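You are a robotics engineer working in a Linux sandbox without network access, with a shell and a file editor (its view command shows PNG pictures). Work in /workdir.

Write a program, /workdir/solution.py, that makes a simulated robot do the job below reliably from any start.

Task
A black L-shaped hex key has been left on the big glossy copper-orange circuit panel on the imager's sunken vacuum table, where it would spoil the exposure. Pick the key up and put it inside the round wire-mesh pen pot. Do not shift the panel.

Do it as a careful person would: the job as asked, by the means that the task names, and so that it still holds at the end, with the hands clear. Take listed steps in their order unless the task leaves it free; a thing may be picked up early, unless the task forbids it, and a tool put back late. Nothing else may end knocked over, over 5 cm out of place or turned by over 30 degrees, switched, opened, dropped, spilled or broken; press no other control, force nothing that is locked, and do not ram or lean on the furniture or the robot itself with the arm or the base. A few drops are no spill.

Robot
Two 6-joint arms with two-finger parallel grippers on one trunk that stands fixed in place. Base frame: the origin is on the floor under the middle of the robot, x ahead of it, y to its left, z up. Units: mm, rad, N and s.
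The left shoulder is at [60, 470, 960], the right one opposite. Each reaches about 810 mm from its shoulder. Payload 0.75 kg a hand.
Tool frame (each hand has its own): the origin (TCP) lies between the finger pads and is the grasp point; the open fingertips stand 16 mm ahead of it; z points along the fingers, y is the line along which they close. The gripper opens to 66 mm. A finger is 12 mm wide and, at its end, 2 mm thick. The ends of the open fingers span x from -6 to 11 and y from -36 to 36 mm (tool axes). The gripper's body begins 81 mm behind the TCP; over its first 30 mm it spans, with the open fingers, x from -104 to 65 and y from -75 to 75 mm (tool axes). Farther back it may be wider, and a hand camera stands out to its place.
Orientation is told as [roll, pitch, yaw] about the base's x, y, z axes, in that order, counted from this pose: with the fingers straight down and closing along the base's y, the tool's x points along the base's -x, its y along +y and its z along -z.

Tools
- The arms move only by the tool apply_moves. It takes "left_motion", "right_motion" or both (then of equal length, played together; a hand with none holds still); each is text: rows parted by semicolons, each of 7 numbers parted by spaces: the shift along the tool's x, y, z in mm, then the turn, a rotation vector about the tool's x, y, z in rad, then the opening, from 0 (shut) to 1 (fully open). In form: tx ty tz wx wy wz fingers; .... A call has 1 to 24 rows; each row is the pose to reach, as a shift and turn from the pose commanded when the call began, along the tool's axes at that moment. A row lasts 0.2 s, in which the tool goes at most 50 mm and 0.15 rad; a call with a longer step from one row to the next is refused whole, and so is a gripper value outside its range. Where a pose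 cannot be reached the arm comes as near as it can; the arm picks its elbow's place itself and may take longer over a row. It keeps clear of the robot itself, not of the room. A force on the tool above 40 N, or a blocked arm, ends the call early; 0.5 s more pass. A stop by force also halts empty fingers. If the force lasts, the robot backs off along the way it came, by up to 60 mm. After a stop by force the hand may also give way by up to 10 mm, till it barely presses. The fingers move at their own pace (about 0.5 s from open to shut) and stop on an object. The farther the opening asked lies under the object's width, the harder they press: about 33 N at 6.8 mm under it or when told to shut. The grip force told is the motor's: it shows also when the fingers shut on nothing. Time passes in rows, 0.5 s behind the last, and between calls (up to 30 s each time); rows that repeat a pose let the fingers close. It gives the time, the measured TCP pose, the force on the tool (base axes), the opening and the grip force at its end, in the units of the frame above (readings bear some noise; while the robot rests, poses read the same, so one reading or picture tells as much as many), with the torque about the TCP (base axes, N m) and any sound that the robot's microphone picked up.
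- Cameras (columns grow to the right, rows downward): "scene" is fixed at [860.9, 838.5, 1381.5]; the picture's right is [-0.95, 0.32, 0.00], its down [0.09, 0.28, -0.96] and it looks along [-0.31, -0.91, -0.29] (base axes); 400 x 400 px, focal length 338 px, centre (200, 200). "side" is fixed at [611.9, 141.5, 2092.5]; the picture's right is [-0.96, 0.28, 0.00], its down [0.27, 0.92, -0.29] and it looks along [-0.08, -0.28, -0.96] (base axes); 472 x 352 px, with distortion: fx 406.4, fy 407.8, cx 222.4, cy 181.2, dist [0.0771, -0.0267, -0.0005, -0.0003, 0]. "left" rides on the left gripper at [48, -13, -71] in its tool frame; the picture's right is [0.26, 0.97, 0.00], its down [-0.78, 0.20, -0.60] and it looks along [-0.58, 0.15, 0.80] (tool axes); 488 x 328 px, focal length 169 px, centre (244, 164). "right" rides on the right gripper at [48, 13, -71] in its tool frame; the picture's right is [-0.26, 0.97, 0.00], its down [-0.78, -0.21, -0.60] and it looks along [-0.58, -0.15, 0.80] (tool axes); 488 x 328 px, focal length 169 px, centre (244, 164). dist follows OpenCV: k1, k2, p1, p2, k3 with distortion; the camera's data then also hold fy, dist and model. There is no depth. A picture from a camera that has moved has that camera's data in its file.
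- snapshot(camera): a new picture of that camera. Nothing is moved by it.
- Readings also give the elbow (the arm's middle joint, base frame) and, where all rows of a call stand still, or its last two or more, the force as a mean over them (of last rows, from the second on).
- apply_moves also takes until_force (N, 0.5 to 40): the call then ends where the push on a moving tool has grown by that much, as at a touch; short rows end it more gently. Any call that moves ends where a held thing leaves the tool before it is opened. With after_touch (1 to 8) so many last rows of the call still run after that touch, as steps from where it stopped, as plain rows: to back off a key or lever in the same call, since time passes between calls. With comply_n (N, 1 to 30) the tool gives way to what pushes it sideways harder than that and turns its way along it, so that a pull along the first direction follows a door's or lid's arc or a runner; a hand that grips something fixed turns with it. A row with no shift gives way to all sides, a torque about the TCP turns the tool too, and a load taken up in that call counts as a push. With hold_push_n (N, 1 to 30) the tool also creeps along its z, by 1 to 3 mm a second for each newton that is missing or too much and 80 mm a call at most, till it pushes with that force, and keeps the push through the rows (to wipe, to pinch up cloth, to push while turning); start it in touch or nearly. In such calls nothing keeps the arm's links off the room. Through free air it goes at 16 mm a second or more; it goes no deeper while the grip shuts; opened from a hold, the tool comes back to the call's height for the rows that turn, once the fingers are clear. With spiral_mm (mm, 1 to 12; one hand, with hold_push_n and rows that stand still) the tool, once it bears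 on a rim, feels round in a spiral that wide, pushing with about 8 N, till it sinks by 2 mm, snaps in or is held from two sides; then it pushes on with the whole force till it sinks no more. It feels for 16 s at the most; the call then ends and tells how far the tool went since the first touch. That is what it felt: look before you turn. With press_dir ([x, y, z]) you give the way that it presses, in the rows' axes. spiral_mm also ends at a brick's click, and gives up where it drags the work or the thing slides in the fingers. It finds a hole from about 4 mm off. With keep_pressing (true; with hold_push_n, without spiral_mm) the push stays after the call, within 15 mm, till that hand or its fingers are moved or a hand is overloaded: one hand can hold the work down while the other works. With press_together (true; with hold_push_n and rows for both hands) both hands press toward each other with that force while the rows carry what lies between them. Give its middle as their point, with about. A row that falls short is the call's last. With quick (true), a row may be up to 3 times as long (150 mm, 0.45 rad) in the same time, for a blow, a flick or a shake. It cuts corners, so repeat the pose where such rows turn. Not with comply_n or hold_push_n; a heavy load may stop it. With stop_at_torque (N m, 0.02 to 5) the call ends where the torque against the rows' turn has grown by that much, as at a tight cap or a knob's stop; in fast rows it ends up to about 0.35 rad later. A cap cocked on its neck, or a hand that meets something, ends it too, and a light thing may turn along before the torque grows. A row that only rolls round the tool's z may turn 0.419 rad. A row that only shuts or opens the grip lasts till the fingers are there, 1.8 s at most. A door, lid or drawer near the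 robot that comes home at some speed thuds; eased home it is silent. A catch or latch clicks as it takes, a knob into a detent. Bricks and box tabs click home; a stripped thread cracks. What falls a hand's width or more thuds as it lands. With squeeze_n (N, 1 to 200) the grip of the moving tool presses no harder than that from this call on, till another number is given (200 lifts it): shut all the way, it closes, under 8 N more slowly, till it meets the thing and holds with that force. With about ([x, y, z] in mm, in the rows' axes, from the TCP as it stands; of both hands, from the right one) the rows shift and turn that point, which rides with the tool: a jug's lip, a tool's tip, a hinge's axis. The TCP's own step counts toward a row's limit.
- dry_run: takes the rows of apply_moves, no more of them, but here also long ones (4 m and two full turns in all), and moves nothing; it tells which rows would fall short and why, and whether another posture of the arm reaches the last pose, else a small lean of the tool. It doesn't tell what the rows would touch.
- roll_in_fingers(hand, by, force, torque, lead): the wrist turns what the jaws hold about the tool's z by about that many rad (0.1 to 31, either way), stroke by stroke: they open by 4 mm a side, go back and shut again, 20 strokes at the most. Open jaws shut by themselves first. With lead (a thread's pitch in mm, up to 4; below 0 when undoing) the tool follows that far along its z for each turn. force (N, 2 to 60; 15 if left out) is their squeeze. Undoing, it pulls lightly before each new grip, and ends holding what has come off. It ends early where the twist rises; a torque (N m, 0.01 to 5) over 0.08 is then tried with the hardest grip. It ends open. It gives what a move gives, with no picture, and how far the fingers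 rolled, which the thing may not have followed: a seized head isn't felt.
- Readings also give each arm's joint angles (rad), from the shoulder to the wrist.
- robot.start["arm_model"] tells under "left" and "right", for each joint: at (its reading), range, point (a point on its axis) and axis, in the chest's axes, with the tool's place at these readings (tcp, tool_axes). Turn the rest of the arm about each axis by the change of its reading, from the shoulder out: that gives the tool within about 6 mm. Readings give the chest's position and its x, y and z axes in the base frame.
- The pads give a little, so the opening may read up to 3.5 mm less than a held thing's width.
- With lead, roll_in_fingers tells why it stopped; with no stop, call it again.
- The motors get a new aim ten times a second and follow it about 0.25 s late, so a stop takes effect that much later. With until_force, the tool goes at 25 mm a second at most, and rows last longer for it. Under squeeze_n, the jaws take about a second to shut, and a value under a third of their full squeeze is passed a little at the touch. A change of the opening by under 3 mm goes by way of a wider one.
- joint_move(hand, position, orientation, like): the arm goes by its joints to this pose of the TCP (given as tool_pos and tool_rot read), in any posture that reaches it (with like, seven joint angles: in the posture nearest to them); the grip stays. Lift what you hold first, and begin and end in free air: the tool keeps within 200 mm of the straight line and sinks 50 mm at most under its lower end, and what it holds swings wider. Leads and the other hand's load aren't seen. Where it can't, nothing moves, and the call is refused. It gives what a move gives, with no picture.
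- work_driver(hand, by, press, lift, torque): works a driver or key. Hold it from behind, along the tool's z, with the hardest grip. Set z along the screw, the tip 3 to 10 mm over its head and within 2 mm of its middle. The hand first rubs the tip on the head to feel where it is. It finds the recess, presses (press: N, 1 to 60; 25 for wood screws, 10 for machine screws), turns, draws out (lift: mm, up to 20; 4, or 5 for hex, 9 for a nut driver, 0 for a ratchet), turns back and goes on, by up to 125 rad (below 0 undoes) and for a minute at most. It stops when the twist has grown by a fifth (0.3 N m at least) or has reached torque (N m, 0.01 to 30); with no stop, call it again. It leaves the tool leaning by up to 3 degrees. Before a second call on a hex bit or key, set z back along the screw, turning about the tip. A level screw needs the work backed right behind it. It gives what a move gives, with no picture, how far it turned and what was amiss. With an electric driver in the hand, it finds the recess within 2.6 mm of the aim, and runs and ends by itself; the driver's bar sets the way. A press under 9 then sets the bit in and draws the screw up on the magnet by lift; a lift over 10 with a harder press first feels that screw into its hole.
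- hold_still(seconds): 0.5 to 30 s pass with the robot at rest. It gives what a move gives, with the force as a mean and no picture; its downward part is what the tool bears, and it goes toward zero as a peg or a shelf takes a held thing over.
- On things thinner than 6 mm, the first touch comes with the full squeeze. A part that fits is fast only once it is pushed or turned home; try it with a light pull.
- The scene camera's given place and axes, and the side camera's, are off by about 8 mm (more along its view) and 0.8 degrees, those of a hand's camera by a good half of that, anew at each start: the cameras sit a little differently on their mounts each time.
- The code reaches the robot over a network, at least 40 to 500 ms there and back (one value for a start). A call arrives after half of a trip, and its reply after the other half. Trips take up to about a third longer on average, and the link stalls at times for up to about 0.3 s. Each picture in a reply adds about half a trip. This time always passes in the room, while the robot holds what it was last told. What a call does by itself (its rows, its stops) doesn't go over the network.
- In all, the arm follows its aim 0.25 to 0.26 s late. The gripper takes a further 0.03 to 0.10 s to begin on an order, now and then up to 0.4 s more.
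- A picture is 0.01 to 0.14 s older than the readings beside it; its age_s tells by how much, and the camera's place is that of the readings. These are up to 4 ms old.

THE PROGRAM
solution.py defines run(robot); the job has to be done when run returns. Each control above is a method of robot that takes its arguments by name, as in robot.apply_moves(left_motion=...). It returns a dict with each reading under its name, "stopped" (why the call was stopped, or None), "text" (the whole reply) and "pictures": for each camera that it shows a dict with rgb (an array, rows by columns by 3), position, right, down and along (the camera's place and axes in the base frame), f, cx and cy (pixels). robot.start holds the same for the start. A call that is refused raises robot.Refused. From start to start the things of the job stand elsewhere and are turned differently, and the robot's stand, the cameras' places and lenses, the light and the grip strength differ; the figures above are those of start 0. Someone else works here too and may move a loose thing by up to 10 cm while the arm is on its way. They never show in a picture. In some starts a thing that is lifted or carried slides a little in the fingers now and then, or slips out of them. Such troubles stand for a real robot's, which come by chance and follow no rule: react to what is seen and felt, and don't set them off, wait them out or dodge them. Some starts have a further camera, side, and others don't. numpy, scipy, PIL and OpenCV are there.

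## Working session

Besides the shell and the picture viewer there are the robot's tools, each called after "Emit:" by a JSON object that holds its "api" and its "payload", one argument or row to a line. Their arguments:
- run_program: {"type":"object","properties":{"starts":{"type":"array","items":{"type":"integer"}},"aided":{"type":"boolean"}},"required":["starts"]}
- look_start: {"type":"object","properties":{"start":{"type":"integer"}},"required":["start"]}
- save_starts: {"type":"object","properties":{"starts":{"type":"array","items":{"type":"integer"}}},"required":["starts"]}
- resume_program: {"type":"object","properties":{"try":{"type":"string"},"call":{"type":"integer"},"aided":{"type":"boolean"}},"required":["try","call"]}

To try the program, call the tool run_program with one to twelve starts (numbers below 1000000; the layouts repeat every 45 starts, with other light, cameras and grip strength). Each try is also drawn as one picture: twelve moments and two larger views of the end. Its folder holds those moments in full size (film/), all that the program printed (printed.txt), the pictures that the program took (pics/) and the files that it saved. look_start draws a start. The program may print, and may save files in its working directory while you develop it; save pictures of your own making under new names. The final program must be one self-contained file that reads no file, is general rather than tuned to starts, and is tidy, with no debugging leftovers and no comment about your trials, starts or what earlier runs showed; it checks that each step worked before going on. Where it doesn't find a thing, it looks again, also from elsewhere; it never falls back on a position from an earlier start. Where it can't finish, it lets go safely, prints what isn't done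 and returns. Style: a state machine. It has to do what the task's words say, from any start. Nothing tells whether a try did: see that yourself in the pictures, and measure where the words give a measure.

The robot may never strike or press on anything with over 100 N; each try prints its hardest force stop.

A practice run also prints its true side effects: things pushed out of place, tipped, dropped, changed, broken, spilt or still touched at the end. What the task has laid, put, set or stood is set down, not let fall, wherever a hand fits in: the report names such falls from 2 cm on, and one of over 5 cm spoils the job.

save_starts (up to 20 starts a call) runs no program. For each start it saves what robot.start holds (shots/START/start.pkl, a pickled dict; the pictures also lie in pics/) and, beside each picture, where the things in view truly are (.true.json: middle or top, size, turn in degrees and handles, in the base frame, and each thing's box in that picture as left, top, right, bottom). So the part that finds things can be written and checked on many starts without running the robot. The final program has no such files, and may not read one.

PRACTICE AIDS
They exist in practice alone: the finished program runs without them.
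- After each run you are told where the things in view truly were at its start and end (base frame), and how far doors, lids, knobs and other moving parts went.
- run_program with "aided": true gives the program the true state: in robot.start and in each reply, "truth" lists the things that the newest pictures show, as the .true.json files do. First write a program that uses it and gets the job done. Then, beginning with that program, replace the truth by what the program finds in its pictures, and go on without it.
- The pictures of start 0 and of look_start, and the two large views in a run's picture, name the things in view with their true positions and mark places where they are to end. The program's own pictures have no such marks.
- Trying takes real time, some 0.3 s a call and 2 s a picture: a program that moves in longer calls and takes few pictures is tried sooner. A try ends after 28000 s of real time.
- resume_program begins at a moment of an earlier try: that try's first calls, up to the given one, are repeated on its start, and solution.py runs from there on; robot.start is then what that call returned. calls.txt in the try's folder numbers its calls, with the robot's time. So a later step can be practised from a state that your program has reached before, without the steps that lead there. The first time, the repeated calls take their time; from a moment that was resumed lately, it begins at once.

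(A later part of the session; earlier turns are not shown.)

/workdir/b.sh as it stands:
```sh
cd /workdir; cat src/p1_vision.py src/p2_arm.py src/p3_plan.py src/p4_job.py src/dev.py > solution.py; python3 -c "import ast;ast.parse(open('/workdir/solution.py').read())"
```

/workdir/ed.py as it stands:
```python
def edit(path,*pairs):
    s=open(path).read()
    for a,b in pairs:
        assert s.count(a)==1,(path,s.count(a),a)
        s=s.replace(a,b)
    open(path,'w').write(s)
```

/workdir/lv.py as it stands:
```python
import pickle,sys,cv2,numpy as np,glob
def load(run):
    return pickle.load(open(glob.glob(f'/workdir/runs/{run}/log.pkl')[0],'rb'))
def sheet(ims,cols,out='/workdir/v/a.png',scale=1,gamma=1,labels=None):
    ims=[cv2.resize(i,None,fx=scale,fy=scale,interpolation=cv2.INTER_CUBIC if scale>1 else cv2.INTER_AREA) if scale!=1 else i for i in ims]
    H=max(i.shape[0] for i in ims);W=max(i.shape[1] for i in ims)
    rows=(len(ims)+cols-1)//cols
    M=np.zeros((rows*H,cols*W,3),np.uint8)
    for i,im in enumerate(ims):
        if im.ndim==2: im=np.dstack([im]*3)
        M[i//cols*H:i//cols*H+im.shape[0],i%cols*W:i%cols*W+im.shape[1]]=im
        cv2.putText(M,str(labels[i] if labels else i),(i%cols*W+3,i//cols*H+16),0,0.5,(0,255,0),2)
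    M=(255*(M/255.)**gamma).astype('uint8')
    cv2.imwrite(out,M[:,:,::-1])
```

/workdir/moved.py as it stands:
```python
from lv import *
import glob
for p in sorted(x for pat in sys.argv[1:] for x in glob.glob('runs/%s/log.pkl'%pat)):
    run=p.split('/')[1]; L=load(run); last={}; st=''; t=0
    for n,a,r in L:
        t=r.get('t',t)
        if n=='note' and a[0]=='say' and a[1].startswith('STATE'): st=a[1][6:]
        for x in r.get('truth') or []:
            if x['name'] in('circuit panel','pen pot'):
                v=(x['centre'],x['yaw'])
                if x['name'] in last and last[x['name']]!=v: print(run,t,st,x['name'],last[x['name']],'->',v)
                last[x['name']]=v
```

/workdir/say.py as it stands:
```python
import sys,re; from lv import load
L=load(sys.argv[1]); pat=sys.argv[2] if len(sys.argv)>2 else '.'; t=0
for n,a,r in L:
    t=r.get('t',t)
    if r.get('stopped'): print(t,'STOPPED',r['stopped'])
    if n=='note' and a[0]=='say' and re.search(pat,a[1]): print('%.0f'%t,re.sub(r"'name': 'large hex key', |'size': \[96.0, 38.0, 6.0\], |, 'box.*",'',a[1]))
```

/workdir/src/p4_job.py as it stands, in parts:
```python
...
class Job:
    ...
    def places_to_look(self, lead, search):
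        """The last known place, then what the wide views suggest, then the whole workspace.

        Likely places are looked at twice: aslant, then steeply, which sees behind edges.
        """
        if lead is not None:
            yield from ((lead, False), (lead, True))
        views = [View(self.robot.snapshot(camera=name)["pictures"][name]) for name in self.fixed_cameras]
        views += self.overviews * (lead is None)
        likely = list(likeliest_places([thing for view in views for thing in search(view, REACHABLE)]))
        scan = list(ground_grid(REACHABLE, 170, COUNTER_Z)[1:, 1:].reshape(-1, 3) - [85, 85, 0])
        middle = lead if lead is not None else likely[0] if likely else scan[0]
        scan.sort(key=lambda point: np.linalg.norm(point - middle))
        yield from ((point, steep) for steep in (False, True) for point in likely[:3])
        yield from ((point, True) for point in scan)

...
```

Emit:
{"api": "run_program", "payload": {
  "starts": [97,104,108,118,124,133,146,152],
  "aided": true
}}

```text
start 97: the program ran to its end; ended at 354 s after 223 calls; force stops 0; side effects: none; picture: runs/042_start97/film.png
truly, at the start (base frame, mm): large hex key middle [647.0, -118.0, 878.0], turned -90.0 degrees; pen pot middle [631.0, 131.0, 950.0], turned 138.0 degrees; circuit panel middle [791.0, -248.0, 874.0], turned -90.0 degrees; panel cleaner switch middle [-31.0, 680.0, 1008.0], turned to 0.0 degrees (shut 0.0, open 60.0); emergency stop middle [-28.0, 663.0, 937.0], slid to 0.0 (shut 0.0, open 8.0)
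truly, at the end (base frame, mm): large hex key middle [621.0, 123.0, 948.0], turned -41.0 degrees; pen pot middle [633.0, 126.0, 950.0], turned 137.0 degrees; circuit panel middle [791.0, -248.0, 874.0], turned -90.0 degrees; cordless mouse middle [498.0, -720.0, 920.0], turned -96.0 degrees; vacuum switch middle [400.0, -670.0, 801.0], turned to 0.0 degrees (shut 0.0, open 90.0); hard mouse mat middle [505.0, -747.0, 901.0], turned -89.0 degrees; panel cleaner switch middle [-31.0, 680.0, 1008.0], turned to 0.0 degrees (shut 0.0, open 60.0)
truly, parts that move: panel cleaner switch turns from 0 (shut) to 60 (open) degrees: 0 at the start, 0 to 0 on the way, 0 at the end; emergency stop slides from 0 (shut) to 8 (open) mm: 0 at the start, 0 to 0 on the way, 0 at the end; vacuum switch turns from 0 (shut) to 90 (open) degrees: 0 at the start, 0 to 0 on the way, 0 at the end; vacuum table slides from 0 (shut) to 760 (open) mm: 0 at the start, 0 to 0 on the way, 0 at the end
The hex key stands in the pen pot.

start 104: the program ran to its end; ended at 366 s after 227 calls; force stops 0; side effects: none; picture: runs/042_start104/film.png
truly, at the start (base frame, mm): large hex key middle [597.0, -196.0, 878.0], turned -90.0 degrees; pen pot middle [447.0, 128.0, 949.0], turned 45.0 degrees; circuit panel middle [741.0, -326.0, 874.0], turned -90.0 degrees; cordless mouse middle [448.0, -770.0, 920.0], turned -96.0 degrees; hard mouse mat middle [456.0, -797.0, 901.0], turned -89.0 degrees; vacuum switch middle [350.0, -720.0, 801.0], turned to 0.0 degrees (shut 0.0, open 90.0); imager start button middle [353.0, -820.0, 800.0], slid to -0.0 (shut 0.0, open 4.0)
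truly, at the end (base frame, mm): large hex key middle [430.0, 115.0, 952.0], turned 44.0 degrees; pen pot middle [447.0, 128.0, 949.0], turned 45.0 degrees; circuit panel middle [741.0, -325.0, 874.0], turned -90.0 degrees; cordless mouse middle [448.0, -770.0, 920.0], turned -96.0 degrees
truly, parts that move: vacuum switch turns from 0 (shut) to 90 (open) degrees: 0 at the start, 0 to 0 on the way, 0 at the end; imager start button slides from 0 (shut) to 4 (open) mm: -0 at the start, -0 to -0 on the way, -0 at the end; vacuum table slides from 0 (shut) to 760 (open) mm: 0 at the start, 0 to 0 on the way, 0 at the end
The hex key stands in the pen pot.

start 108: the program ran to its end; ended at 248 s after 186 calls; force stops 0; side effects: none; picture: runs/042_start108/film.png
truly, at the start (base frame, mm): large hex key middle [597.0, -193.0, 878.0], turned -90.0 degrees; pen pot middle [415.0, 89.0, 949.0], turned -122.0 degrees; circuit panel middle [741.0, -323.0, 874.0], turned -90.0 degrees
truly, at the end (base frame, mm): large hex key middle [401.0, 75.0, 952.0], turned 55.0 degrees; pen pot middle [414.0, 92.0, 949.0], turned -122.0 degrees; circuit panel middle [741.0, -323.0, 874.0], turned -90.0 degrees; cordless mouse middle [448.0, -770.0, 920.0], turned -96.0 degrees
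truly, parts that move: vacuum switch turns from 0 (shut) to 90 (open) degrees: 0 at the start, 0 to 0 on the way, 0 at the end; vacuum table slides from 0 (shut) to 760 (open) mm: 0 at the start, 0 to 0 on the way, 0 at the end
The hex key stands in the pen pot.

start 118: the program ran to its end; ended at 528 s after 371 calls; force stops 0; side effects: none; picture: runs/042_start118/film.png
truly, at the start (base frame, mm): large hex key middle [547.0, -124.0, 878.0], turned -90.0 degrees; pen pot middle [387.0, 264.0, 949.0], turned -89.0 degrees; circuit panel middle [691.0, -254.0, 874.0], turned -90.0 degrees; cordless mouse middle [398.0, -720.0, 920.0], turned -96.0 degrees; hard mouse mat middle [406.0, -747.0, 901.0], turned -89.0 degrees; vacuum switch middle [300.0, -670.0, 801.0], turned to 0.0 degrees (shut 0.0, open 90.0)
truly, at the end (base frame, mm): large hex key middle [379.0, 262.0, 948.0], turned 26.0 degrees; pen pot middle [387.0, 264.0, 949.0], turned -89.0 degrees; circuit panel middle [696.0, -255.0, 874.0], turned -90.0 degrees; cordless mouse middle [398.0, -720.0, 920.0], turned -96.0 degrees; hard mouse mat middle [406.0, -747.0, 901.0], turned -89.0 degrees; vacuum switch middle [300.0, -670.0, 801.0], turned to 0.0 degrees (shut 0.0, open 90.0)
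truly, parts that move: vacuum switch turns from 0 (shut) to 90 (open) degrees: 0 at the start, 0 to 0 on the way, 0 at the end; vacuum table slides from 0 (shut) to 760 (open) mm: 0 at the start, 0 to 0 on the way, 0 at the end
The hex key stands in the pen pot.

start 124: the program ran to its end; ended at 275 s after 199 calls; force stops 0; side effects: none; picture: runs/042_start124/film.png
truly, at the start (base frame, mm): large hex key middle [547.0, -180.0, 878.0], turned -90.0 degrees; pen pot middle [547.0, 95.0, 949.0], turned 93.0 degrees; circuit panel middle [691.0, -310.0, 874.0], turned -90.0 degrees
truly, at the end (base frame, mm): large hex key middle [566.0, 80.0, 952.0], turned 158.0 degrees; pen pot middle [545.0, 95.0, 949.0], turned 92.0 degrees; circuit panel middle [691.0, -311.0, 874.0], turned -90.0 degrees; cordless mouse middle [398.0, -770.0, 920.0], turned -96.0 degrees; hard mouse mat middle [405.0, -797.0, 901.0], turned -89.0 degrees
truly, parts that move: vacuum switch turns from 0 (shut) to 90 (open) degrees: 0 at the start, 0 to 0 on the way, 0 at the end; vacuum table slides from 0 (shut) to 760 (open) mm: 0 at the start, 0 to 0 on the way, -0 at the end
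The hex key stands in the pen pot.

start 133: the program ran to its end; ended at 254 s after 179 calls; force stops 0; side effects: none; picture: runs/042_start133/film.png
truly, at the start (base frame, mm): large hex key middle [497.0, -186.0, 878.0], turned -90.0 degrees; pen pot middle [434.0, 84.0, 949.0], turned 10.0 degrees; circuit panel middle [641.0, -316.0, 874.0], turned -90.0 degrees
truly, at the end (base frame, mm): large hex key middle [452.0, 67.0, 952.0], turned 156.0 degrees; pen pot middle [434.0, 84.0, 949.0], turned 10.0 degrees; circuit panel middle [641.0, -316.0, 874.0], turned -90.0 degrees; cordless mouse middle [348.0, -770.0, 920.0], turned -96.0 degrees; hard mouse mat middle [355.0, -797.0, 901.0], turned -89.0 degrees
truly, parts that move: vacuum table slides from 0 (shut) to 760 (open) mm: 0 at the start, 0 to 0 on the way, 0 at the end
The hex key stands in the pen pot.

start 146: the program ran to its end; ended at 463 s after 244 calls; force stops 0; side effects: none; picture: runs/042_start146/film.png
truly, at the start (base frame, mm): large hex key middle [497.0, -214.0, 878.0], turned -90.0 degrees; pen pot middle [340.0, 215.0, 949.0], turned -96.0 degrees; circuit panel middle [641.0, -344.0, 874.0], turned -90.0 degrees
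truly, at the end (base frame, mm): large hex key middle [347.0, 212.0, 947.0], turned -178.0 degrees; pen pot middle [340.0, 215.0, 949.0], turned -96.0 degrees; circuit panel middle [641.0, -344.0, 874.0], turned -90.0 degrees; cordless mouse middle [348.0, -770.0, 920.0], turned -96.0 degrees; hard mouse mat middle [355.0, -797.0, 901.0], turned -89.0 degrees; vacuum switch middle [250.0, -720.0, 801.0], turned to 0.0 degrees (shut 0.0, open 90.0)
truly, parts that move: vacuum switch turns from 0 (shut) to 90 (open) degrees: 0 at the start, 0 to 0 on the way, 0 at the end; vacuum table slides from 0 (shut) to 760 (open) mm: 0 at the start, 0 to 0 on the way, 0 at the end; status disc turns from 0 (shut) to 240 (open) degrees: 0 at the start, 0 to 0 on the way, 0 at the end
The hex key stands in the pen pot.

start 152: the program ran to its end; ended at 254 s after 196 calls; force stops 0; side effects: none; picture: runs/042_start152/film.png
truly, at the start (base frame, mm): large hex key middle [647.0, -147.0, 878.0], turned -90.0 degrees; pen pot middle [478.0, 312.0, 949.0], turned -166.0 degrees; circuit panel middle [791.0, -277.0, 874.0], turned -90.0 degrees; cordless mouse middle [498.0, -720.0, 920.0], turned -96.0 degrees; vacuum switch middle [400.0, -670.0, 801.0], turned to 0.0 degrees (shut 0.0, open 90.0); hard mouse mat middle [506.0, -747.0, 901.0], turned -89.0 degrees
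truly, at the end (base frame, mm): large hex key middle [468.0, 301.0, 951.0], turned 50.0 degrees; pen pot middle [478.0, 312.0, 949.0], turned -166.0 degrees; circuit panel middle [790.0, -276.0, 874.0], turned -90.0 degrees; cordless mouse middle [498.0, -720.0, 920.0], turned -96.0 degrees; vacuum switch middle [400.0, -670.0, 801.0], turned to 0.0 degrees (shut 0.0, open 90.0); hard mouse mat middle [506.0, -747.0, 901.0], turned -89.0 degrees; panel cleaner switch middle [-31.0, 680.0, 1008.0], turned to 0.0 degrees (shut 0.0, open 60.0)
truly, parts that move: vacuum switch turns from 0 (shut) to 90 (open) degrees: 0 at the start, 0 to 0 on the way, 0 at the end; panel cleaner switch turns from 0 (shut) to 60 (open) degrees: 0 at the start, 0 to 0 on the way, 0 at the end; vacuum table slides from 0 (shut) to 760 (open) mm: 0 at the start, 0 to 0 on the way, 0 at the end
The hex key stands in the pen pot.
```

```bash
cd /workdir && python3 summ2.py '042*' | cut -c1-900; python3 moved.py '042*' | grep panel; python3 say.py 042_start118 'STATE|refit|touched|lifted|EXC|grasp|PLAC|DROP' | cut -c1-150 | sed -n 12,110p
```

```text
042_start104 366s FIND_P@16 P0.82 FIND_K@28 |r S22 1 19 0 c1.0 .58 .58 .60 T[3.5,1.4,-3.9] .19 L[-0.6,-1.1,-0.1] T[0.1,0.9,2.4] FIND_K@118 |r S22 -1 19 -0.2 c0.27 .23 FIND_K@143 |r S22 -1 19 -0.2 c0.31 .32 .19 .21 T[-0.6,0.8,-13.2] .34 .18 .09 T[1.8,2.1,2.3] .08 L[0.1,-0.2,-0.2] T[0.2,0.1,-1.1] .92 FIND_P@270 P0.80 |l L77 -1 45 0 c0.76 .95 .86 .84 T[0.8,-2.1,1.1] .65 P0.78 rim0.9 T[0.9,-1.7,3.7] P1.03 area312 {'cir': [0.0, 1.0, 0.0]}
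042_start108 248s FIND_P@14 P0.70 FIND_K@26 |r S22 1 19 0 c1.0 .52 .60 .56 T[0.4,-0.7,-1.7] .53 L[1.9,1.6,-0.3] T[1.4,0.5,1.1] FIND_K@116 |r S22 1 19 0 c1.0 .62 .64 .63 T[0.4,-0.,-1.1] .65 L[-0.4,0.8,-0.1] T[0.1,-0.6,1.,] .91 FIND_P@174 P0.72 |l L77 -1 45 0 c0.7 .92 .82 .79 T[1.1,-3.4,5.,] .51 P0.65 rim0.76 T[-1.5,-2.7,0.3] P0.75 area274 {'pen': [-1.0, 3.0, 0.0]}
042_start118 528s FIND_P@10 P0.92 FIND_K@22 |r S22 1 19 0 c1.0 .53 .37 .40 T[,1.2,0.7,-15.7] EXC pinch Blocked('nothing bears the hand where a surface should be') RECOVE@82 FIND_K@86 |r S22 1 19 0 c1.0 .42 .58 .52 T[1.1,0.2,-1.4] .35 L[0.1,0.4,-0.3] T[1.2,0.7,0.2] FIND_K@156 |r S22 1 19 0 c0.31 .36 .19 FIND_K@179 |r S22 1 19 0 c0.41 .49 .37 .36 T[4.5,3.1,21.6] .34 .34 .19 FIND_K@224 |r S22 -1 19 -0.2 c0.47 .46 .26 FIND_K@256 |r S22 -1 19 -0.4 c0.71 .56 .46 .49 T[0.1,0.5,-7.2] .48 .36 .49 T[2.6,2.,-2.4] .33 STOP(stopped in row 1 (right hand): the held thing left the tool;) EXC close_in Slipped() EXC pinch Slipped() RECOVE@343 FIND_K@347 |r S22 -1 19 -0.2 c0.48 .42 .49 .29 T[-0.3,1.4,7.,] .23 L[-0.2,-0.8,0.3] T[-2.1,-0.3,6.2] .89 FIND_P@420 P0.97 |l L77 -1 45 0 c1.0 .93 .88 -.05 FIND_K@445 |l L77 -1 45 0 c1.0 .89 .81 .82 T[-0.6,0.3,2.1] .60 P0.90 rim0.79 T[-1.6,-2.1,1.4] P0.88 area318 {'ci
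042_start124 275s FIND_P@15 P0.49 P0.71 FIND_K@31 |r L32 1 19 0 c1.0 .49 .69 |r S22 1 19 0 c1.0 .68 .61 .61 T[0.5,-0.3,-0.2] .43 L[1.1,-0.4,0.2] T[0.6,-0.3,1.3] FIND_K@121 |r S22 1 19 0 c0.71 .68 .68 .69 T[0.2,-1.1,-1.4] .43 L[0.3,0.4,0.1] T[0.,-0.1,1.7] .92 FIND_P@202 P0.60 |l L77 -1 45 0 c1.0 .93 .82 .78 T[0.1,-1.5,4.5] .63 P0.61 rim0.82 T[1.9,0.6,10.,] P0.61 area356 {'pen': [-2.0, 0.0, -1.0], 'cir': [0.0, -1.0, 0.0]}
042_start133 254s FIND_P@15 P0.66 FIND_K@27 |r L32 1 19 0 c1.0 .68 .73 .73 T[-0.6,0.6,3.3] .49 L[1.,-0.1,-0.1] T[-2.2,-0.,3.,] FIND_K@110 |r S22 1 19 0 c1.0 .68 .52 .57 T[0.1,-0.9,-0.1] .47 L[0.9,0.6,0.2] T[0.,-1.5,0.4] .91 FIND_P@172 P0.63 |l L77 -1 45 0 c1.0 .92 .81 .78 T[-1.1,-1.7,3.8] .51 P0.64 rim0.88 T[2.6,0.2,2.8] P0.69 area387 {}
042_start146 462s FIND_P@17 P0.86 FIND_K@32 |r L32 1 19 0 c1.0 .56 .08 FIND_K@79 |r S22 1 19 0 c1.0 .43 .55 .57 T[1.2,-1.,1.9] .51 L[0.4,0.6,-0.1] T[1.1,0.5,-1.,] FIND_K@275 |r S22 -1 19 0 c0.75 .56 .58 .62 T[-1.,0.4,4.5] .44 L[0.4,-0.2,-0.4] T[-1.6,-0.2,5.,] .87 FIND_P@359 P0.89 |l L77 -1 45 0 c1.0 .95 .87 .88 T[-0.2,-0.2,2.8] .65 P0.69 rim0.89 T[-0.,2.4,4.8] P0.78 area480 {}
042_start152 254s FIND_P@10 P0.81 FIND_K@21 |r S22 1 37 0 c1.0 .62 .58 .59 T[2.8,-0.,7.4] .41 L[-1.,-0.5,0.1] T[1.2,1.,3.9] FIND_K@102 |r S22 1 19 0 c1.0 .46 .50 .51 T[-1.5,-3.3,20.9] .47 .45 .41 T[1.4,-0.9,0.1] .35 L[1.,0.9,-0.1] T[0.9,1.4,1.7] .91 FIND_P@179 P0.77 |l L77 -1 45 0 c1.0 .91 .87 .88 T[-0.8,-0.5,3.,] .63 P0.68 rim0.88 T[-0.5,-1.3,4.4] P0.85 area275 {'cir': [-1.0, 1.0, 0.0]}
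042_start97 354s FIND_P@16 P0.62 FIND_K@29 |r S22 1 43 0 c1.0 .67 .64 .70 T[1.7,0.,2.7] .58 L[-0.4,-0.2,0.3] T[-0.9,0.1,0.9] FIND_K@126 |r S22 1 19 0 c1.0 .40 .43 .46 T[0.6,-0.9,5.2] .50 L[1.,0.6,-0.,] T[-0.2,-0.5,-0.2] .90 FIND_P@206 P0.51 |l L77 -1 45 0 c1.0 .92 .82 .83 T[-0.1,-1.9,4.5] .62 EXC pinch Slipped() RECOVE@242 FIND_K@245 |l L77 -1 45 0 c1.0 .90 .83 .83 T[0.6,-1.9,3.4] .58 P0.35 P0.33 rim0.84 T[-0.4,-4.4,7.9] P0.51 area552 {'pen': [2.0, -5.0, -1.0]}
042_start104 114.1 lay_down circuit panel ([741.0, -326.0, 874.0], -90.0) -> ([741.0, -325.0, 874.0], -90.0)
042_start118 152.7 lay_down circuit panel ([691.0, -254.0, 874.0], -90.0) -> ([691.0, -253.0, 874.0], -90.0)
042_start118 403.6 pinch circuit panel ([691.0, -253.0, 874.0], -90.0) -> ([696.0, -255.0, 874.0], -90.0)
042_start124 118.8 lay_down circuit panel ([691.0, -310.0, 874.0], -90.0) -> ([691.0, -311.0, 874.0], -90.0)
042_start152 98.6 lay_down circuit panel ([791.0, -277.0, 874.0], -90.0) -> ([791.0, -276.0, 874.0], -90.0)
042_start152 101.0 lay_down circuit panel ([791.0, -276.0, 874.0], -90.0) -> ([790.0, -276.0, 874.0], -90.0)
82 EXC pinch Blocked('nothing bears the hand where a surface should be')
82 STATE recover
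86 STATE find_key
98 STATE choose_grasp
98 grasp right S22 1 19 0 False comfort 1.0
98 STATE approach
108 refit [ 529. -171.  874.] 86 -1 s0.42 TRUE [547.0, -124.0, 878.0] yaw -90.0 tilt 0
111 refit [ 531. -172.  876.] 90 -1 s0.58 TRUE [547.0, -124.0, 878.0] yaw -90.0 tilt 0
112 refit [ 531. -172.  879.] 90 -1 s0.52 TRUE [547.0, -124.0, 878.0] yaw -90.0 tilt 0
112 STATE pinch
125 touched [ 1.1  0.2 -1.4] F [-10.8, -8.0, 1.2]
125 refit [ 530. -172.  875.] 92 -1 s0.35 TRUE [547.0, -124.0, 878.0] yaw -90.0 tilt 0
132 lifted [ 0.1  0.4 -0.3]
137 STATE lay_down
137 PLACING [ 422. -176.  877.] 90 -1 s0.00 0 [412.5  92.5]
151 touched [1.2 0.7 0.2] F [-1.1, -1.1, 5.9]
156 DROPPED TRUE [437.0, -126.0, 877.0] yaw -89.0 tilt 1
156 STATE find_key
167 STATE choose_grasp
167 grasp right S22 1 19 0 False comfort 0.31
167 STATE approach
177 refit [ 423. -170.  891.] 88 -1 s0.36 TRUE [437.0, -126.0, 877.0] yaw -89.0 tilt 1
179 refit [ 426. -174.  888.] 90 -1 s0.19 TRUE [437.0, -126.0, 877.0] yaw -89.0 tilt 1
179 STATE find_key
193 STATE choose_grasp
193 grasp right S22 1 19 0 False comfort 0.41
193 STATE approach
200 refit [ 440. -178.  858.] 272 +1 s0.49 TRUE [437.0, -126.0, 877.0] yaw -89.0 tilt 1
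203 refit [ 446. -177.  856.] 271 +1 s0.37 TRUE [437.0, -126.0, 877.0] yaw -89.0 tilt 1
206 refit [ 444. -177.  856.] 270 +1 s0.36 TRUE [437.0, -126.0, 877.0] yaw -89.0 tilt 1
206 STATE pinch
213 touched [ 4.5  3.1 21.6] F [1.4, 1.1, 2.8]
213 STATE approach
218 refit [ 433. -172.  873.] 269 +1 s0.34 TRUE [437.0, -126.0, 877.0] yaw -89.0 tilt 1
221 refit [ 436. -176.  871.] 269 +1 s0.34 TRUE [437.0, -126.0, 877.0] yaw -89.0 tilt 1
224 refit [ 434. -175.  873.] 270 +1 s0.19 TRUE [437.0, -126.0, 877.0] yaw -89.0 tilt 1
224 STATE find_key
241 STATE choose_grasp
241 grasp right S22 -1 19 -0.2 False comfort 0.47
241 STATE approach
254 refit [ 423. -177.  887.] 92 -1 s0.46 TRUE [437.0, -126.0, 877.0] yaw -89.0 tilt 1
256 refit [ 427. -181.  890.] 98 -1 s0.26 TRUE [437.0, -126.0, 877.0] yaw -89.0 tilt 1
256 STATE find_key
281 STATE choose_grasp
281 grasp right S22 -1 19 -0.4 False comfort 0.71
281 STATE approach
292 refit [ 425. -179.  886.] 272 +1 s0.56 TRUE [437.0, -126.0, 877.0] yaw -89.0 tilt 1
295 refit [ 426. -180.  886.] 273 +1 s0.46 TRUE [437.0, -126.0, 877.0] yaw -89.0 tilt 1
296 refit [ 427. -180.  887.] 273 +1 s0.49 TRUE [437.0, -126.0, 877.0] yaw -89.0 tilt 1
296 STATE pinch
309 touched [ 0.1  0.5 -7.2] F [-14.9, -8.2, -1.0]
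309 STATE approach
317 refit [ 419. -177.  878.] 272 +1 s0.48 TRUE [437.0, -126.0, 877.0] yaw -89.0 tilt 1
320 refit [ 421. -176.  878.] 273 +1 s0.36 TRUE [437.0, -126.0, 877.0] yaw -89.0 tilt 1
323 refit [ 425. -178.  882.] 272 +1 s0.49 TRUE [437.0, -126.0, 877.0] yaw -89.0 tilt 1
323 STATE pinch
335 touched [ 2.6  2.  -2.4] F [6.3, 3.1, 7.5]
335 refit [ 424. -180.  879.] 271 +1 s0.33 TRUE [437.0, -126.0, 877.0] yaw -89.0 tilt 1
342.7 STOPPED stopped in row 1 (right hand): the held thing left the tool; the commanded pose is now the measured one
343 EXC close_in Slipped()
343 EXC pinch Slipped()
343 STATE recover
347 STATE find_key
369 STATE choose_grasp
369 grasp right S22 -1 19 -0.2 False comfort 0.48
369 STATE approach
381 refit [ 414. -173.  877.] 90 -1 s0.42 TRUE [436.0, -125.0, 877.0] yaw -92.0 tilt 1
383 refit [ 419. -172.  875.] 89 -1 s0.49 TRUE [436.0, -125.0, 877.0] yaw -92.0 tilt 1
385 refit [ 417. -172.  872.] 87 -1 s0.29 TRUE [436.0, -125.0, 877.0] yaw -92.0 tilt 1
385 STATE pinch
393 touched [-0.3  1.4  7. ] F [0.6, 0.9, 0.5]
393 refit [ 420. -172.  875.] 89 -1 s0.23 TRUE [436.0, -125.0, 877.0] yaw -92.0 tilt 1
400 lifted [-0.2 -0.8  0.3]
404 STATE lay_down
416 touched [-2.1 -0.3  6.2] F [-12.2, -9.7, -3.7]
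420 refit [ 352. -152.  902.] 77 -1 s0.89 TRUE [377.0, -108.0, 903.0] yaw -102.0 tilt 0
420 STATE find_pot
434 STATE choose_grasp
434 grasp left L77 -1 45 0 True comfort 1.0
434 STATE approach
441 refit [ 351. -152.  900.] 78 -1 s0.93 TRUE [377.0, -108.0, 903.0] yaw -102.0 tilt 0
443 refit [ 347. -162.  900.] 79 -1 s0.88 TRUE [369.0, -131.0, 903.0] yaw -99.0 tilt 0
445 refit [ 347. -163.  900.] 84 -1 s-0.05 TRUE [345.0, -184.0, 903.0] yaw -82.0 tilt 0
445 STATE find_key
458 STATE choose_grasp
458 grasp left L77 -1 45 0 True comfort 1.0
458 STATE approach
469 refit [ 333. -237.  903.] 98 -1 s0.89 TRUE [345.0, -184.0, 903.0] yaw -82.0 tilt 0
472 refit [ 332. -236.  902.] 98 -1 s0.81 TRUE [345.0, -184.0, 903.0] yaw -82.0 tilt 0
473 refit [ 332. -236.  902.] 98 -1 s0.82 TRUE [345.0, -184.0, 903.0] yaw -82.0 tilt 0
473 STATE pinch
484 touched [-0.6  0.3  2.1] F [-3.9, 5.1, -0.7]
484 refit [ 334. -241.  901.] 98 -1 s0.60 TRUE [345.0, -184.0, 903.0] yaw -82.0 tilt 0
489 STATE carry_to_pot
499 STATE sight_pot
500 STATE sight_load
502 STATE stand_in_pot
517 touched [-1.6 -2.1  1.4] F [-7.7, 2.1, -2.2]
521 STATE check
```

```bash
cd /workdir && python3 say.py 042_start146 'STATE|refit|search_key|EXC|grasp|PLAC|DROP' | cut -c1-170 | sed -n 10,50p; python3 say.py 042_start118 'refit|touched' | head -4
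```

```text
60 search_key 0.9s near [ 483. -262.  877.] 93 -1 s0.54|[ 374. -114.  879.] 93 -1 s0.32|[ 373. -113.  879.] 357 -1 s0.30|[ 478. -178.  878.] 188 +1 s0.14|[ 373. -180.  87
67 search_key 0.9s near [ 484. -256.  877.] 90 -1 s0.72|[ 479. -219.  878.] 347 +1 s0.23|[ 373. -123.  875.] 265 +1 s0.17|[ 553. -256.  873.] 180 +1 s0.15|[ 369. -124.  8
67 STATE choose_grasp
67 grasp right L32 1 19 0 False comfort 1.0
67 STATE approach
76 refit [ 485. -257.  871.] 93 -1 s0.56 TRUE [497.0, -214.0, 878.0] yaw -90.0 tilt 0
79 search_key 0.9s near [ 393. -286.  875.] 101 -1 s0.26|[ 498. -250.  885.] 2 -1 s0.17|[ 502. -206.  867.] 269 +1 s0.16|[ 466. -224.  874.] 10 -1 s0.13|[ 367. -256.  873
79 refit [ 485. -264.  871.] 92 -1 s0.08 TRUE [398.0, -235.0, 878.0] yaw -79.0 tilt 0
79 STATE find_key
89 search_key 0.9s near [ 374. -112.  875.] 92 -1 s0.36|[ 369. -107.  874.] 356 +1 s0.16|[ 488. -179.  880.] 273 -1 s0.10|[ 436. -138.  873.] 10 +1 s0.01|[ 495. -130.  87
96 search_key 0.8s near [ 471. -207.  876.] 236 +1 s0.26|[ 427. -279.  878.] 283 -1 s0.24|[ 415. -283.  876.] 102 +1 s0.18|[ 459. -270.  873.] 196 -1 s0.18|[ 380. -287.  
96 search_key 2.5s wide [232.  76. 904.] 345 +1 s0.14|[ 805. -171.  875.] 288 +1 s0.03|[ 369. -313.  879.] 263 +1 s-0.01|[ 357. -169.  877.] 277 +1 s-0.07|[331.  30. 899.
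96 search_key 2.5s wide [369.   2. 877.] 354 -1 s0.07|[376.  48. 878.] 263 +1 s-0.00|[365.  23. 878.] 275 +1 s-0.14|[ 363. -156.  904.] 210 +1 s-0.16|[370.  21. 876.] 4 -
114 search_key 0.9s near [246.  66. 904.] 84 -1 s0.21|[378. 181. 906.] 80 +1 s0.20|[457. 145. 903.] 140 -1 s0.16|[315. 281. 900.] 275 +1 s0.15|[486.  14. 878.] 178 +1 s-0
126 search_key 0.7s near [375.  -9. 870.] 90 -1 s0.28|[375.  -8. 869.] 357 +1 s0.24|[374.  14. 875.] 269 +1 s0.10|[373.  18. 876.] 356 +1 s0.09|[378.  45. 876.] 355 -1 s0
134 search_key 0.9s near [ 920. -152.  872.] 272 +1 s-0.06|[ 910. -333.  880.] 96 -1 s-0.10|[1031. -357.  880.] 169 -1 s-0.11|[ 946. -155.  876.] 87 +1 s-0.14|[ 945. -162
146 search_key 1.0s near [213.  65. 905.] 357 -1 s0.20|[252.  51. 899.] 360 -1 s0.19|[390.  18. 875.] 357 -1 s0.17|[386.  38. 871.] 274 +1 s0.13|[481.  41. 873.] 181 +1 s
159 search_key 0.9s near [372.  33. 881.] 269 +1 s0.19|[372. -16. 873.] 4 -1 s0.14|[369.   8. 885.] 274 +1 s0.13|[374.  16. 873.] 356 -1 s0.12|[373.  36. 878.] 356 -1 s0.
167 search_key 1.0s near [ 890. -160.  880.] 276 +1 s0.11|[ 906. -122.  878.] 262 -1 s0.04|[ 945. -164.  871.] 82 +1 s-0.06|[ 936. -160.  878.] 267 -1 s-0.23|[ 934. -112.
175 search_key 0.8s near [ 400. -284.  879.] 24 +1 s0.23|[ 554. -128.  874.] 179 -1 s0.20|[ 362. -457.  878.] 84 -1 s0.20|[536. -42. 872.] 271 -1 s0.11|[ 386. -273.  879.
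181 search_key 0.9s near [413. -20. 880.] 4 +1 s0.24|[522.   8. 877.] 3 +1 s-0.02|[409.  43. 872.] 355 -1 s-0.09|[519.  18. 868.] 183 -1 s-0.15|[670.  16. 871.] 183 -1 s-
188 search_key 0.9s near [ 710. -130.  875.] 180 +1 s0.20|[679. -41. 875.] 265 +1 s0.17|[698. -42. 878.] 269 -1 s0.10|[ 708. -136.  882.] 260 -1 s0.08|[621. -43. 876.] 27
196 search_key 0.9s near [ 386. -284.  876.] 96 -1 s0.45|[ 375. -252.  879.] 23 -1 s0.22|[ 382. -279.  880.] 265 +1 s0.18|[ 375. -275.  879.] 349 +1 s0.05|[ 375. -347.  8
202 search_key 0.9s near [ 392. -282.  875.] 103 -1 s0.50|[ 368. -281.  876.] 271 +1 s0.26|[ 367. -318.  879.] 272 -1 s0.14|[ 367. -283.  876.] 6 -1 s0.10|[ 370. -339.  8
202 STATE choose_grasp
202 grasp right S22 1 19 0 False comfort 1.0
202 STATE approach
211 refit [ 388. -282.  873.] 99 -1 s0.43 TRUE [398.0, -235.0, 878.0] yaw -79.0 tilt 0
214 refit [ 388. -287.  876.] 100 -1 s0.55 TRUE [398.0, -235.0, 878.0] yaw -79.0 tilt 0
218 refit [ 388. -286.  876.] 99 -1 s0.57 TRUE [398.0, -235.0, 878.0] yaw -79.0 tilt 0
218 STATE pinch
235 refit [ 385. -287.  874.] 94 -1 s0.51 TRUE [398.0, -235.0, 878.0] yaw -79.0 tilt 0
250 STATE lay_down
250 PLACING [ 373. -322.  877.] 74 -1 s0.00 0 [362.5  52.5]
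275 DROPPED TRUE [404.0, -279.0, 878.0] yaw -105.0 tilt 0
275 STATE find_key
282 search_key 0.7s near [ 378. -317.  875.] 75 -1 s0.56|[ 373. -229.  869.] 90 -1 s0.22|[ 397. -220.  879.] 355 -1 s0.18|[ 620. -305.  877.] 272 +1 s0.12|[ 370. -180.  8
289 search_key 0.8s near [ 381. -312.  878.] 75 -1 s0.74|[ 378. -316.  876.] 267 +1 s0.22|[ 386. -280.  879.] 353 -1 s0.17|[ 390. -291.  875.] 78 -1 s0.10|[ 362. -311.  8
289 STATE choose_grasp
289 grasp right S22 -1 19 0 False comfort 0.75
289 STATE approach
62 refit [ 525. -170.  889.] 89 -1 s0.53 TRUE [547.0, -124.0, 878.0] yaw -90.0 tilt 0
64 refit [ 520. -167.  892.] 89 -1 s0.37 TRUE [547.0, -124.0, 878.0] yaw -90.0 tilt 0
67 refit [ 521. -169.  893.] 90 -1 s0.40 TRUE [547.0, -124.0, 878.0] yaw -90.0 tilt 0
82 touched [  1.2   0.7 -15.7] F [3.0, 2.1, 5.6]
```

```bash
cd /workdir && cat > e_.py <<'E'
from ed import edit
edit('src/p4_job.py',
('''        Likely places are looked at twice: aslant, then steeply, which sees behind edges.
        """
        if lead is not None:
            yield from ((lead, False), (lead, True))
''','''        Likely places are looked at twice: aslant, then steeply, which sees behind edges.
        A view shows much beyond its place but little short of it.
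        """
        if lead is not None:
            yield from ((lead, False), (lead, True), (lead - [80, 0, 0], True))
'''))
E
python3 e_.py; bash b.sh; cp -r src src_v9
```

```text
(no output)
```

Emit:
{"api": "run_program", "payload": {
  "starts": [160016,160019,160023,160002,160003,160007,160010,160012,160027,160029,160033,160044],
  "aided": true
}}

```text
start 160016: the program ran to its end; ended at 212 s after 127 calls; force stops 0; side effects: none; picture: runs/043_start160016/film.png
truly, at the start (base frame, mm): large hex key middle [604.0, -130.0, 878.0], turned -90.0 degrees; pen pot middle [440.0, 264.0, 949.0], turned -95.0 degrees; circuit panel middle [747.0, -260.0, 874.0], turned -90.0 degrees; cordless mouse middle [448.0, -770.0, 920.0], turned -96.0 degrees; vacuum switch middle [350.0, -720.0, 801.0], turned to 0.0 degrees (shut 0.0, open 90.0); hard mouse mat middle [456.0, -797.0, 901.0], turned -89.0 degrees
truly, at the end (base frame, mm): large hex key middle [421.0, 251.0, 952.0], turned 53.0 degrees; pen pot middle [438.0, 266.0, 949.0], turned -94.0 degrees; circuit panel middle [747.0, -260.0, 874.0], turned -90.0 degrees; cordless mouse middle [448.0, -770.0, 920.0], turned -96.0 degrees; hard mouse mat middle [456.0, -797.0, 901.0], turned -89.0 degrees
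truly, parts that move: vacuum switch turns from 0 (shut) to 90 (open) degrees: 0 at the start, 0 to 0 on the way, 0 at the end; vacuum table slides from 0 (shut) to 760 (open) mm: 0 at the start, 0 to 0 on the way, 0 at the end
The hex key stands in the pen pot.

start 160019: the program ran to its end; ended at 212 s after 147 calls; force stops 0; side effects: none; picture: runs/043_start160019/film.png
truly, at the start (base frame, mm): large hex key middle [604.0, -130.0, 878.0], turned -90.0 degrees; pen pot middle [579.0, 174.0, 949.0], turned -59.0 degrees; circuit panel middle [747.0, -260.0, 874.0], turned -90.0 degrees; cordless mouse middle [448.0, -770.0, 920.0], turned -96.0 degrees; vacuum switch middle [350.0, -720.0, 801.0], turned to 0.0 degrees (shut 0.0, open 90.0); hard mouse mat middle [456.0, -797.0, 901.0], turned -89.0 degrees
truly, at the end (base frame, mm): large hex key middle [599.0, 170.0, 952.0], turned 179.0 degrees; pen pot middle [579.0, 174.0, 949.0], turned -59.0 degrees; circuit panel middle [747.0, -260.0, 874.0], turned -90.0 degrees; cordless mouse middle [448.0, -770.0, 920.0], turned -96.0 degrees; hard mouse mat middle [456.0, -797.0, 901.0], turned -89.0 degrees; vacuum switch middle [350.0, -720.0, 801.0], turned to 0.0 degrees (shut 0.0, open 90.0)
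truly, parts that move: vacuum switch turns from 0 (shut) to 90 (open) degrees: 0 at the start, 0 to 0 on the way, 0 at the end; vacuum table slides from 0 (shut) to 760 (open) mm: 0 at the start, 0 to 0 on the way, 0 at the end
The hex key stands in the pen pot.

start 160023: the program ran to its end; ended at 271 s after 209 calls; force stops 0; side effects: none; picture: runs/043_start160023/film.png
truly, at the start (base frame, mm): large hex key middle [662.0, -130.0, 877.0], turned -90.0 degrees; pen pot middle [494.0, 104.0, 949.0], turned 87.0 degrees; circuit panel middle [806.0, -260.0, 873.0], turned -90.0 degrees; cordless mouse middle [448.0, -770.0, 920.0], turned -96.0 degrees; vacuum switch middle [350.0, -720.0, 801.0], turned to 0.0 degrees (shut 0.0, open 90.0); hard mouse mat middle [456.0, -797.0, 901.0], turned -89.0 degrees
truly, at the end (base frame, mm): large hex key middle [488.0, 84.0, 952.0], turned -171.0 degrees; pen pot middle [494.0, 104.0, 949.0], turned 87.0 degrees; circuit panel middle [806.0, -260.0, 873.0], turned -90.0 degrees; cordless mouse middle [448.0, -770.0, 920.0], turned -96.0 degrees; hard mouse mat middle [456.0, -797.0, 901.0], turned -89.0 degrees
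truly, parts that move: vacuum switch turns from 0 (shut) to 90 (open) degrees: 0 at the start, 0 to 0 on the way, 0 at the end; vacuum table slides from 0 (shut) to 760 (open) mm: 0 at the start, 0 to 0 on the way, 0 at the end
The hex key stands in the pen pot.

start 160002: the program ran to its end; ended at 208 s after 158 calls; force stops 0; side effects: none; picture: runs/043_start160002/film.png
truly, at the start (base frame, mm): large hex key middle [597.0, -115.0, 878.0], turned -90.0 degrees; pen pot middle [526.0, 295.0, 949.0], turned -91.0 degrees; circuit panel middle [741.0, -245.0, 874.0], turned -90.0 degrees; cordless mouse middle [448.0, -720.0, 920.0], turned -96.0 degrees; hard mouse mat middle [456.0, -747.0, 901.0], turned -89.0 degrees; vacuum switch middle [350.0, -670.0, 801.0], turned to 0.0 degrees (shut 0.0, open 90.0)
truly, at the end (base frame, mm): large hex key middle [544.0, 291.0, 951.0], turned -160.0 degrees; pen pot middle [524.0, 292.0, 949.0], turned -91.0 degrees; circuit panel middle [741.0, -245.0, 874.0], turned -90.0 degrees; cordless mouse middle [448.0, -720.0, 920.0], turned -96.0 degrees; hard mouse mat middle [456.0, -747.0, 901.0], turned -89.0 degrees; vacuum switch middle [350.0, -670.0, 801.0], turned to 0.0 degrees (shut 0.0, open 90.0)
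truly, parts that move: vacuum switch turns from 0 (shut) to 90 (open) degrees: 0 at the start, 0 to 0 on the way, 0 at the end; vacuum table slides from 0 (shut) to 760 (open) mm: 0 at the start, 0 to 0 on the way, 0 at the end
The hex key stands in the pen pot.

start 160003: the program ran to its end; ended at 193 s after 125 calls; force stops 0; side effects: none; picture: runs/043_start160003/film.png
truly, at the start (base frame, mm): large hex key middle [547.0, -124.0, 878.0], turned -90.0 degrees; pen pot middle [387.0, 264.0, 949.0], turned -89.0 degrees; circuit panel middle [691.0, -254.0, 874.0], turned -90.0 degrees; cordless mouse middle [398.0, -720.0, 920.0], turned -96.0 degrees; hard mouse mat middle [406.0, -747.0, 901.0], turned -89.0 degrees; vacuum switch middle [300.0, -670.0, 801.0], turned to 0.0 degrees (shut 0.0, open 90.0)
truly, at the end (base frame, mm): large hex key middle [396.0, 261.0, 948.0], turned -166.0 degrees; pen pot middle [387.0, 264.0, 949.0], turned -89.0 degrees; circuit panel middle [691.0, -254.0, 874.0], turned -90.0 degrees; cordless mouse middle [398.0, -720.0, 920.0], turned -96.0 degrees; hard mouse mat middle [406.0, -747.0, 901.0], turned -89.0 degrees; vacuum switch middle [300.0, -670.0, 801.0], turned to 0.0 degrees (shut 0.0, open 90.0)
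truly, parts that move: vacuum switch turns from 0 (shut) to 90 (open) degrees: 0 at the start, 0 to 0 on the way, 0 at the end; vacuum table slides from 0 (shut) to 760 (open) mm: 0 at the start, 0 to 0 on the way, 0 at the end
The hex key stands in the pen pot.

start 160007: the program ran to its end; ended at 173 s after 133 calls; force stops 0; side effects: none; picture: runs/043_start160007/film.png
truly, at the start (base frame, mm): large hex key middle [596.0, -130.0, 878.0], turned -90.0 degrees; pen pot middle [426.0, 150.0, 949.0], turned 115.0 degrees; circuit panel middle [740.0, -260.0, 874.0], turned -90.0 degrees
truly, at the end (base frame, mm): large hex key middle [415.0, 141.0, 951.0], turned 36.0 degrees; pen pot middle [426.0, 150.0, 949.0], turned 115.0 degrees; circuit panel middle [740.0, -260.0, 874.0], turned -90.0 degrees; cordless mouse middle [448.0, -770.0, 920.0], turned -96.0 degrees
truly, parts that move: vacuum switch turns from 0 (shut) to 90 (open) degrees: 0 at the start, 0 to 0 on the way, 0 at the end; vacuum table slides from 0 (shut) to 760 (open) mm: 0 at the start, 0 to 0 on the way, -0 at the end
The hex key stands in the pen pot.

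start 160010: the program ran to its end; ended at 366 s after 222 calls; force stops 0; side effects: none; picture: runs/043_start160010/film.png
truly, at the start (base frame, mm): large hex key middle [502.0, -130.0, 878.0], turned -90.0 degrees; pen pot middle [413.0, 180.0, 949.0], turned 167.0 degrees; circuit panel middle [646.0, -260.0, 874.0], turned -90.0 degrees; cordless mouse middle [348.0, -770.0, 920.0], turned -96.0 degrees; hard mouse mat middle [356.0, -797.0, 901.0], turned -89.0 degrees; vacuum switch middle [250.0, -720.0, 801.0], turned to 0.0 degrees (shut 0.0, open 90.0)
truly, at the end (base frame, mm): large hex key middle [427.0, 180.0, 950.0], turned -160.0 degrees; pen pot middle [413.0, 180.0, 949.0], turned 167.0 degrees; circuit panel middle [646.0, -260.0, 874.0], turned -90.0 degrees; cordless mouse middle [348.0, -770.0, 920.0], turned -96.0 degrees; hard mouse mat middle [356.0, -797.0, 901.0], turned -89.0 degrees
truly, parts that move: vacuum switch turns from 0 (shut) to 90 (open) degrees: 0 at the start, 0 to 0 on the way, 0 at the end; vacuum table slides from 0 (shut) to 760 (open) mm: 0 at the start, 0 to 0 on the way, 0 at the end
The hex key stands in the pen pot.

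start 160012: the program ran to its end; ended at 247 s after 174 calls; force stops 0; side effects: none; picture: runs/043_start160012/film.png
truly, at the start (base frame, mm): large hex key middle [604.0, -130.0, 878.0], turned -90.0 degrees; pen pot middle [411.0, 208.0, 949.0], turned -83.0 degrees; circuit panel middle [747.0, -260.0, 874.0], turned -90.0 degrees; cordless mouse middle [448.0, -770.0, 920.0], turned -96.0 degrees; vacuum switch middle [350.0, -720.0, 801.0], turned to 0.0 degrees (shut 0.0, open 90.0); hard mouse mat middle [456.0, -797.0, 901.0], turned -89.0 degrees
truly, at the end (base frame, mm): large hex key middle [390.0, 200.0, 951.0], turned 43.0 degrees; pen pot middle [411.0, 208.0, 949.0], turned -83.0 degrees; circuit panel middle [747.0, -260.0, 874.0], turned -90.0 degrees; cordless mouse middle [448.0, -770.0, 920.0], turned -96.0 degrees
truly, parts that move: vacuum switch turns from 0 (shut) to 90 (open) degrees: 0 at the start, 0 to 0 on the way, 0 at the end; vacuum table slides from 0 (shut) to 760 (open) mm: 0 at the start, 0 to 0 on the way, 0 at the end
The hex key stands in the pen pot.

start 160027: the program ran to its end; ended at 208 s after 128 calls; force stops 0; side effects: none; picture: runs/043_start160027/film.png
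truly, at the start (base frame, mm): large hex key middle [647.0, -118.0, 878.0], turned -90.0 degrees; pen pot middle [631.0, 131.0, 950.0], turned 138.0 degrees; circuit panel middle [791.0, -248.0, 874.0], turned -90.0 degrees; cordless mouse middle [498.0, -720.0, 920.0], turned -96.0 degrees; vacuum switch middle [400.0, -670.0, 801.0], turned to 0.0 degrees (shut 0.0, open 90.0); hard mouse mat middle [506.0, -747.0, 901.0], turned -89.0 degrees
truly, at the end (base frame, mm): large hex key middle [618.0, 134.0, 949.0], turned -49.0 degrees; pen pot middle [630.0, 132.0, 950.0], turned 138.0 degrees; circuit panel middle [791.0, -248.0, 874.0], turned -90.0 degrees; cordless mouse middle [498.0, -720.0, 920.0], turned -96.0 degrees; vacuum switch middle [400.0, -670.0, 801.0], turned to 0.0 degrees (shut 0.0, open 90.0); hard mouse mat middle [506.0, -747.0, 901.0], turned -89.0 degrees
truly, parts that move: vacuum switch turns from 0 (shut) to 90 (open) degrees: 0 at the start, 0 to 0 on the way, 0 at the end; vacuum table slides from 0 (shut) to 760 (open) mm: 0 at the start, 0 to 0 on the way, 0 at the end
The hex key stands in the pen pot.

start 160029: the program ran to its end; ended at 229 s after 147 calls; force stops 0; side effects: none; picture: runs/043_start160029/film.png
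truly, at the start (base frame, mm): large hex key middle [597.0, -179.0, 878.0], turned -90.0 degrees; pen pot middle [520.0, 214.0, 949.0], turned 30.0 degrees; circuit panel middle [741.0, -309.0, 874.0], turned -90.0 degrees
truly, at the end (base frame, mm): large hex key middle [539.0, 209.0, 952.0], turned -177.0 degrees; pen pot middle [517.0, 212.0, 949.0], turned 32.0 degrees; circuit panel middle [741.0, -309.0, 874.0], turned -90.0 degrees; cordless mouse middle [448.0, -770.0, 920.0], turned -96.0 degrees; hard mouse mat middle [455.0, -797.0, 901.0], turned -89.0 degrees; vacuum switch middle [350.0, -720.0, 801.0], turned to 0.0 degrees (shut 0.0, open 90.0)
truly, parts that move: vacuum switch turns from 0 (shut) to 90 (open) degrees: 0 at the start, 0 to 0 on the way, 0 at the end; vacuum table slides from 0 (shut) to 760 (open) mm: 0 at the start, 0 to 0 on the way, 0 at the end
The hex key stands in the pen pot.

start 160033: the program ran to its end; ended at 201 s after 145 calls; force stops 0; side effects: none; picture: runs/043_start160033/film.png
truly, at the start (base frame, mm): large hex key middle [603.0, -130.0, 878.0], turned -91.0 degrees; pen pot middle [575.0, 139.0, 949.0], turned 61.0 degrees; circuit panel middle [745.0, -260.0, 874.0], turned -90.0 degrees; panel cleaner switch middle [-81.0, 630.0, 1008.0], turned to 0.0 degrees (shut 0.0, open 60.0)
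truly, at the end (base frame, mm): large hex key middle [591.0, 127.0, 952.0], turned 162.0 degrees; pen pot middle [572.0, 137.0, 949.0], turned 62.0 degrees; circuit panel middle [745.0, -260.0, 874.0], turned -90.0 degrees; cordless mouse middle [448.0, -770.0, 920.0], turned -96.0 degrees; hard mouse mat middle [455.0, -797.0, 901.0], turned -89.0 degrees; vacuum switch middle [350.0, -720.0, 801.0], turned to 0.0 degrees (shut 0.0, open 90.0)
truly, parts that move: panel cleaner switch turns from 0 (shut) to 60 (open) degrees: 0 at the start, 0 to 0 on the way, 0 at the end; vacuum switch turns from 0 (shut) to 90 (open) degrees: 0 at the start, 0 to 0 on the way, 0 at the end; vacuum table slides from 0 (shut) to 760 (open) mm: 0 at the start, 0 to 0 on the way, 0 at the end
The hex key stands in the pen pot.

start 160044: the program ran to its end; ended at 230 s after 142 calls; force stops 0; side effects: none; picture: runs/043_start160044/film.png
truly, at the start (base frame, mm): large hex key middle [619.0, -130.0, 877.0], turned -90.0 degrees; pen pot middle [380.0, 71.0, 949.0], turned -169.0 degrees; circuit panel middle [763.0, -260.0, 873.0], turned -90.0 degrees
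truly, at the end (base frame, mm): large hex key middle [366.0, 60.0, 951.0], turned 47.0 degrees; pen pot middle [380.0, 71.0, 949.0], turned -169.0 degrees; circuit panel middle [763.0, -260.0, 873.0], turned -90.0 degrees; cordless mouse middle [398.0, -770.0, 920.0], turned -96.0 degrees; hard mouse mat middle [406.0, -797.0, 901.0], turned -89.0 degrees; vacuum switch middle [300.0, -720.0, 801.0], turned to 0.0 degrees (shut 0.0, open 90.0)
truly, parts that move: vacuum switch turns from 0 (shut) to 90 (open) degrees: 0 at the start, 0 to 0 on the way, 0 at the end; vacuum table slides from 0 (shut) to 760 (open) mm: 0 at the start, 0 to 0 on the way, 0 at the end
The hex key stands in the pen pot.
```

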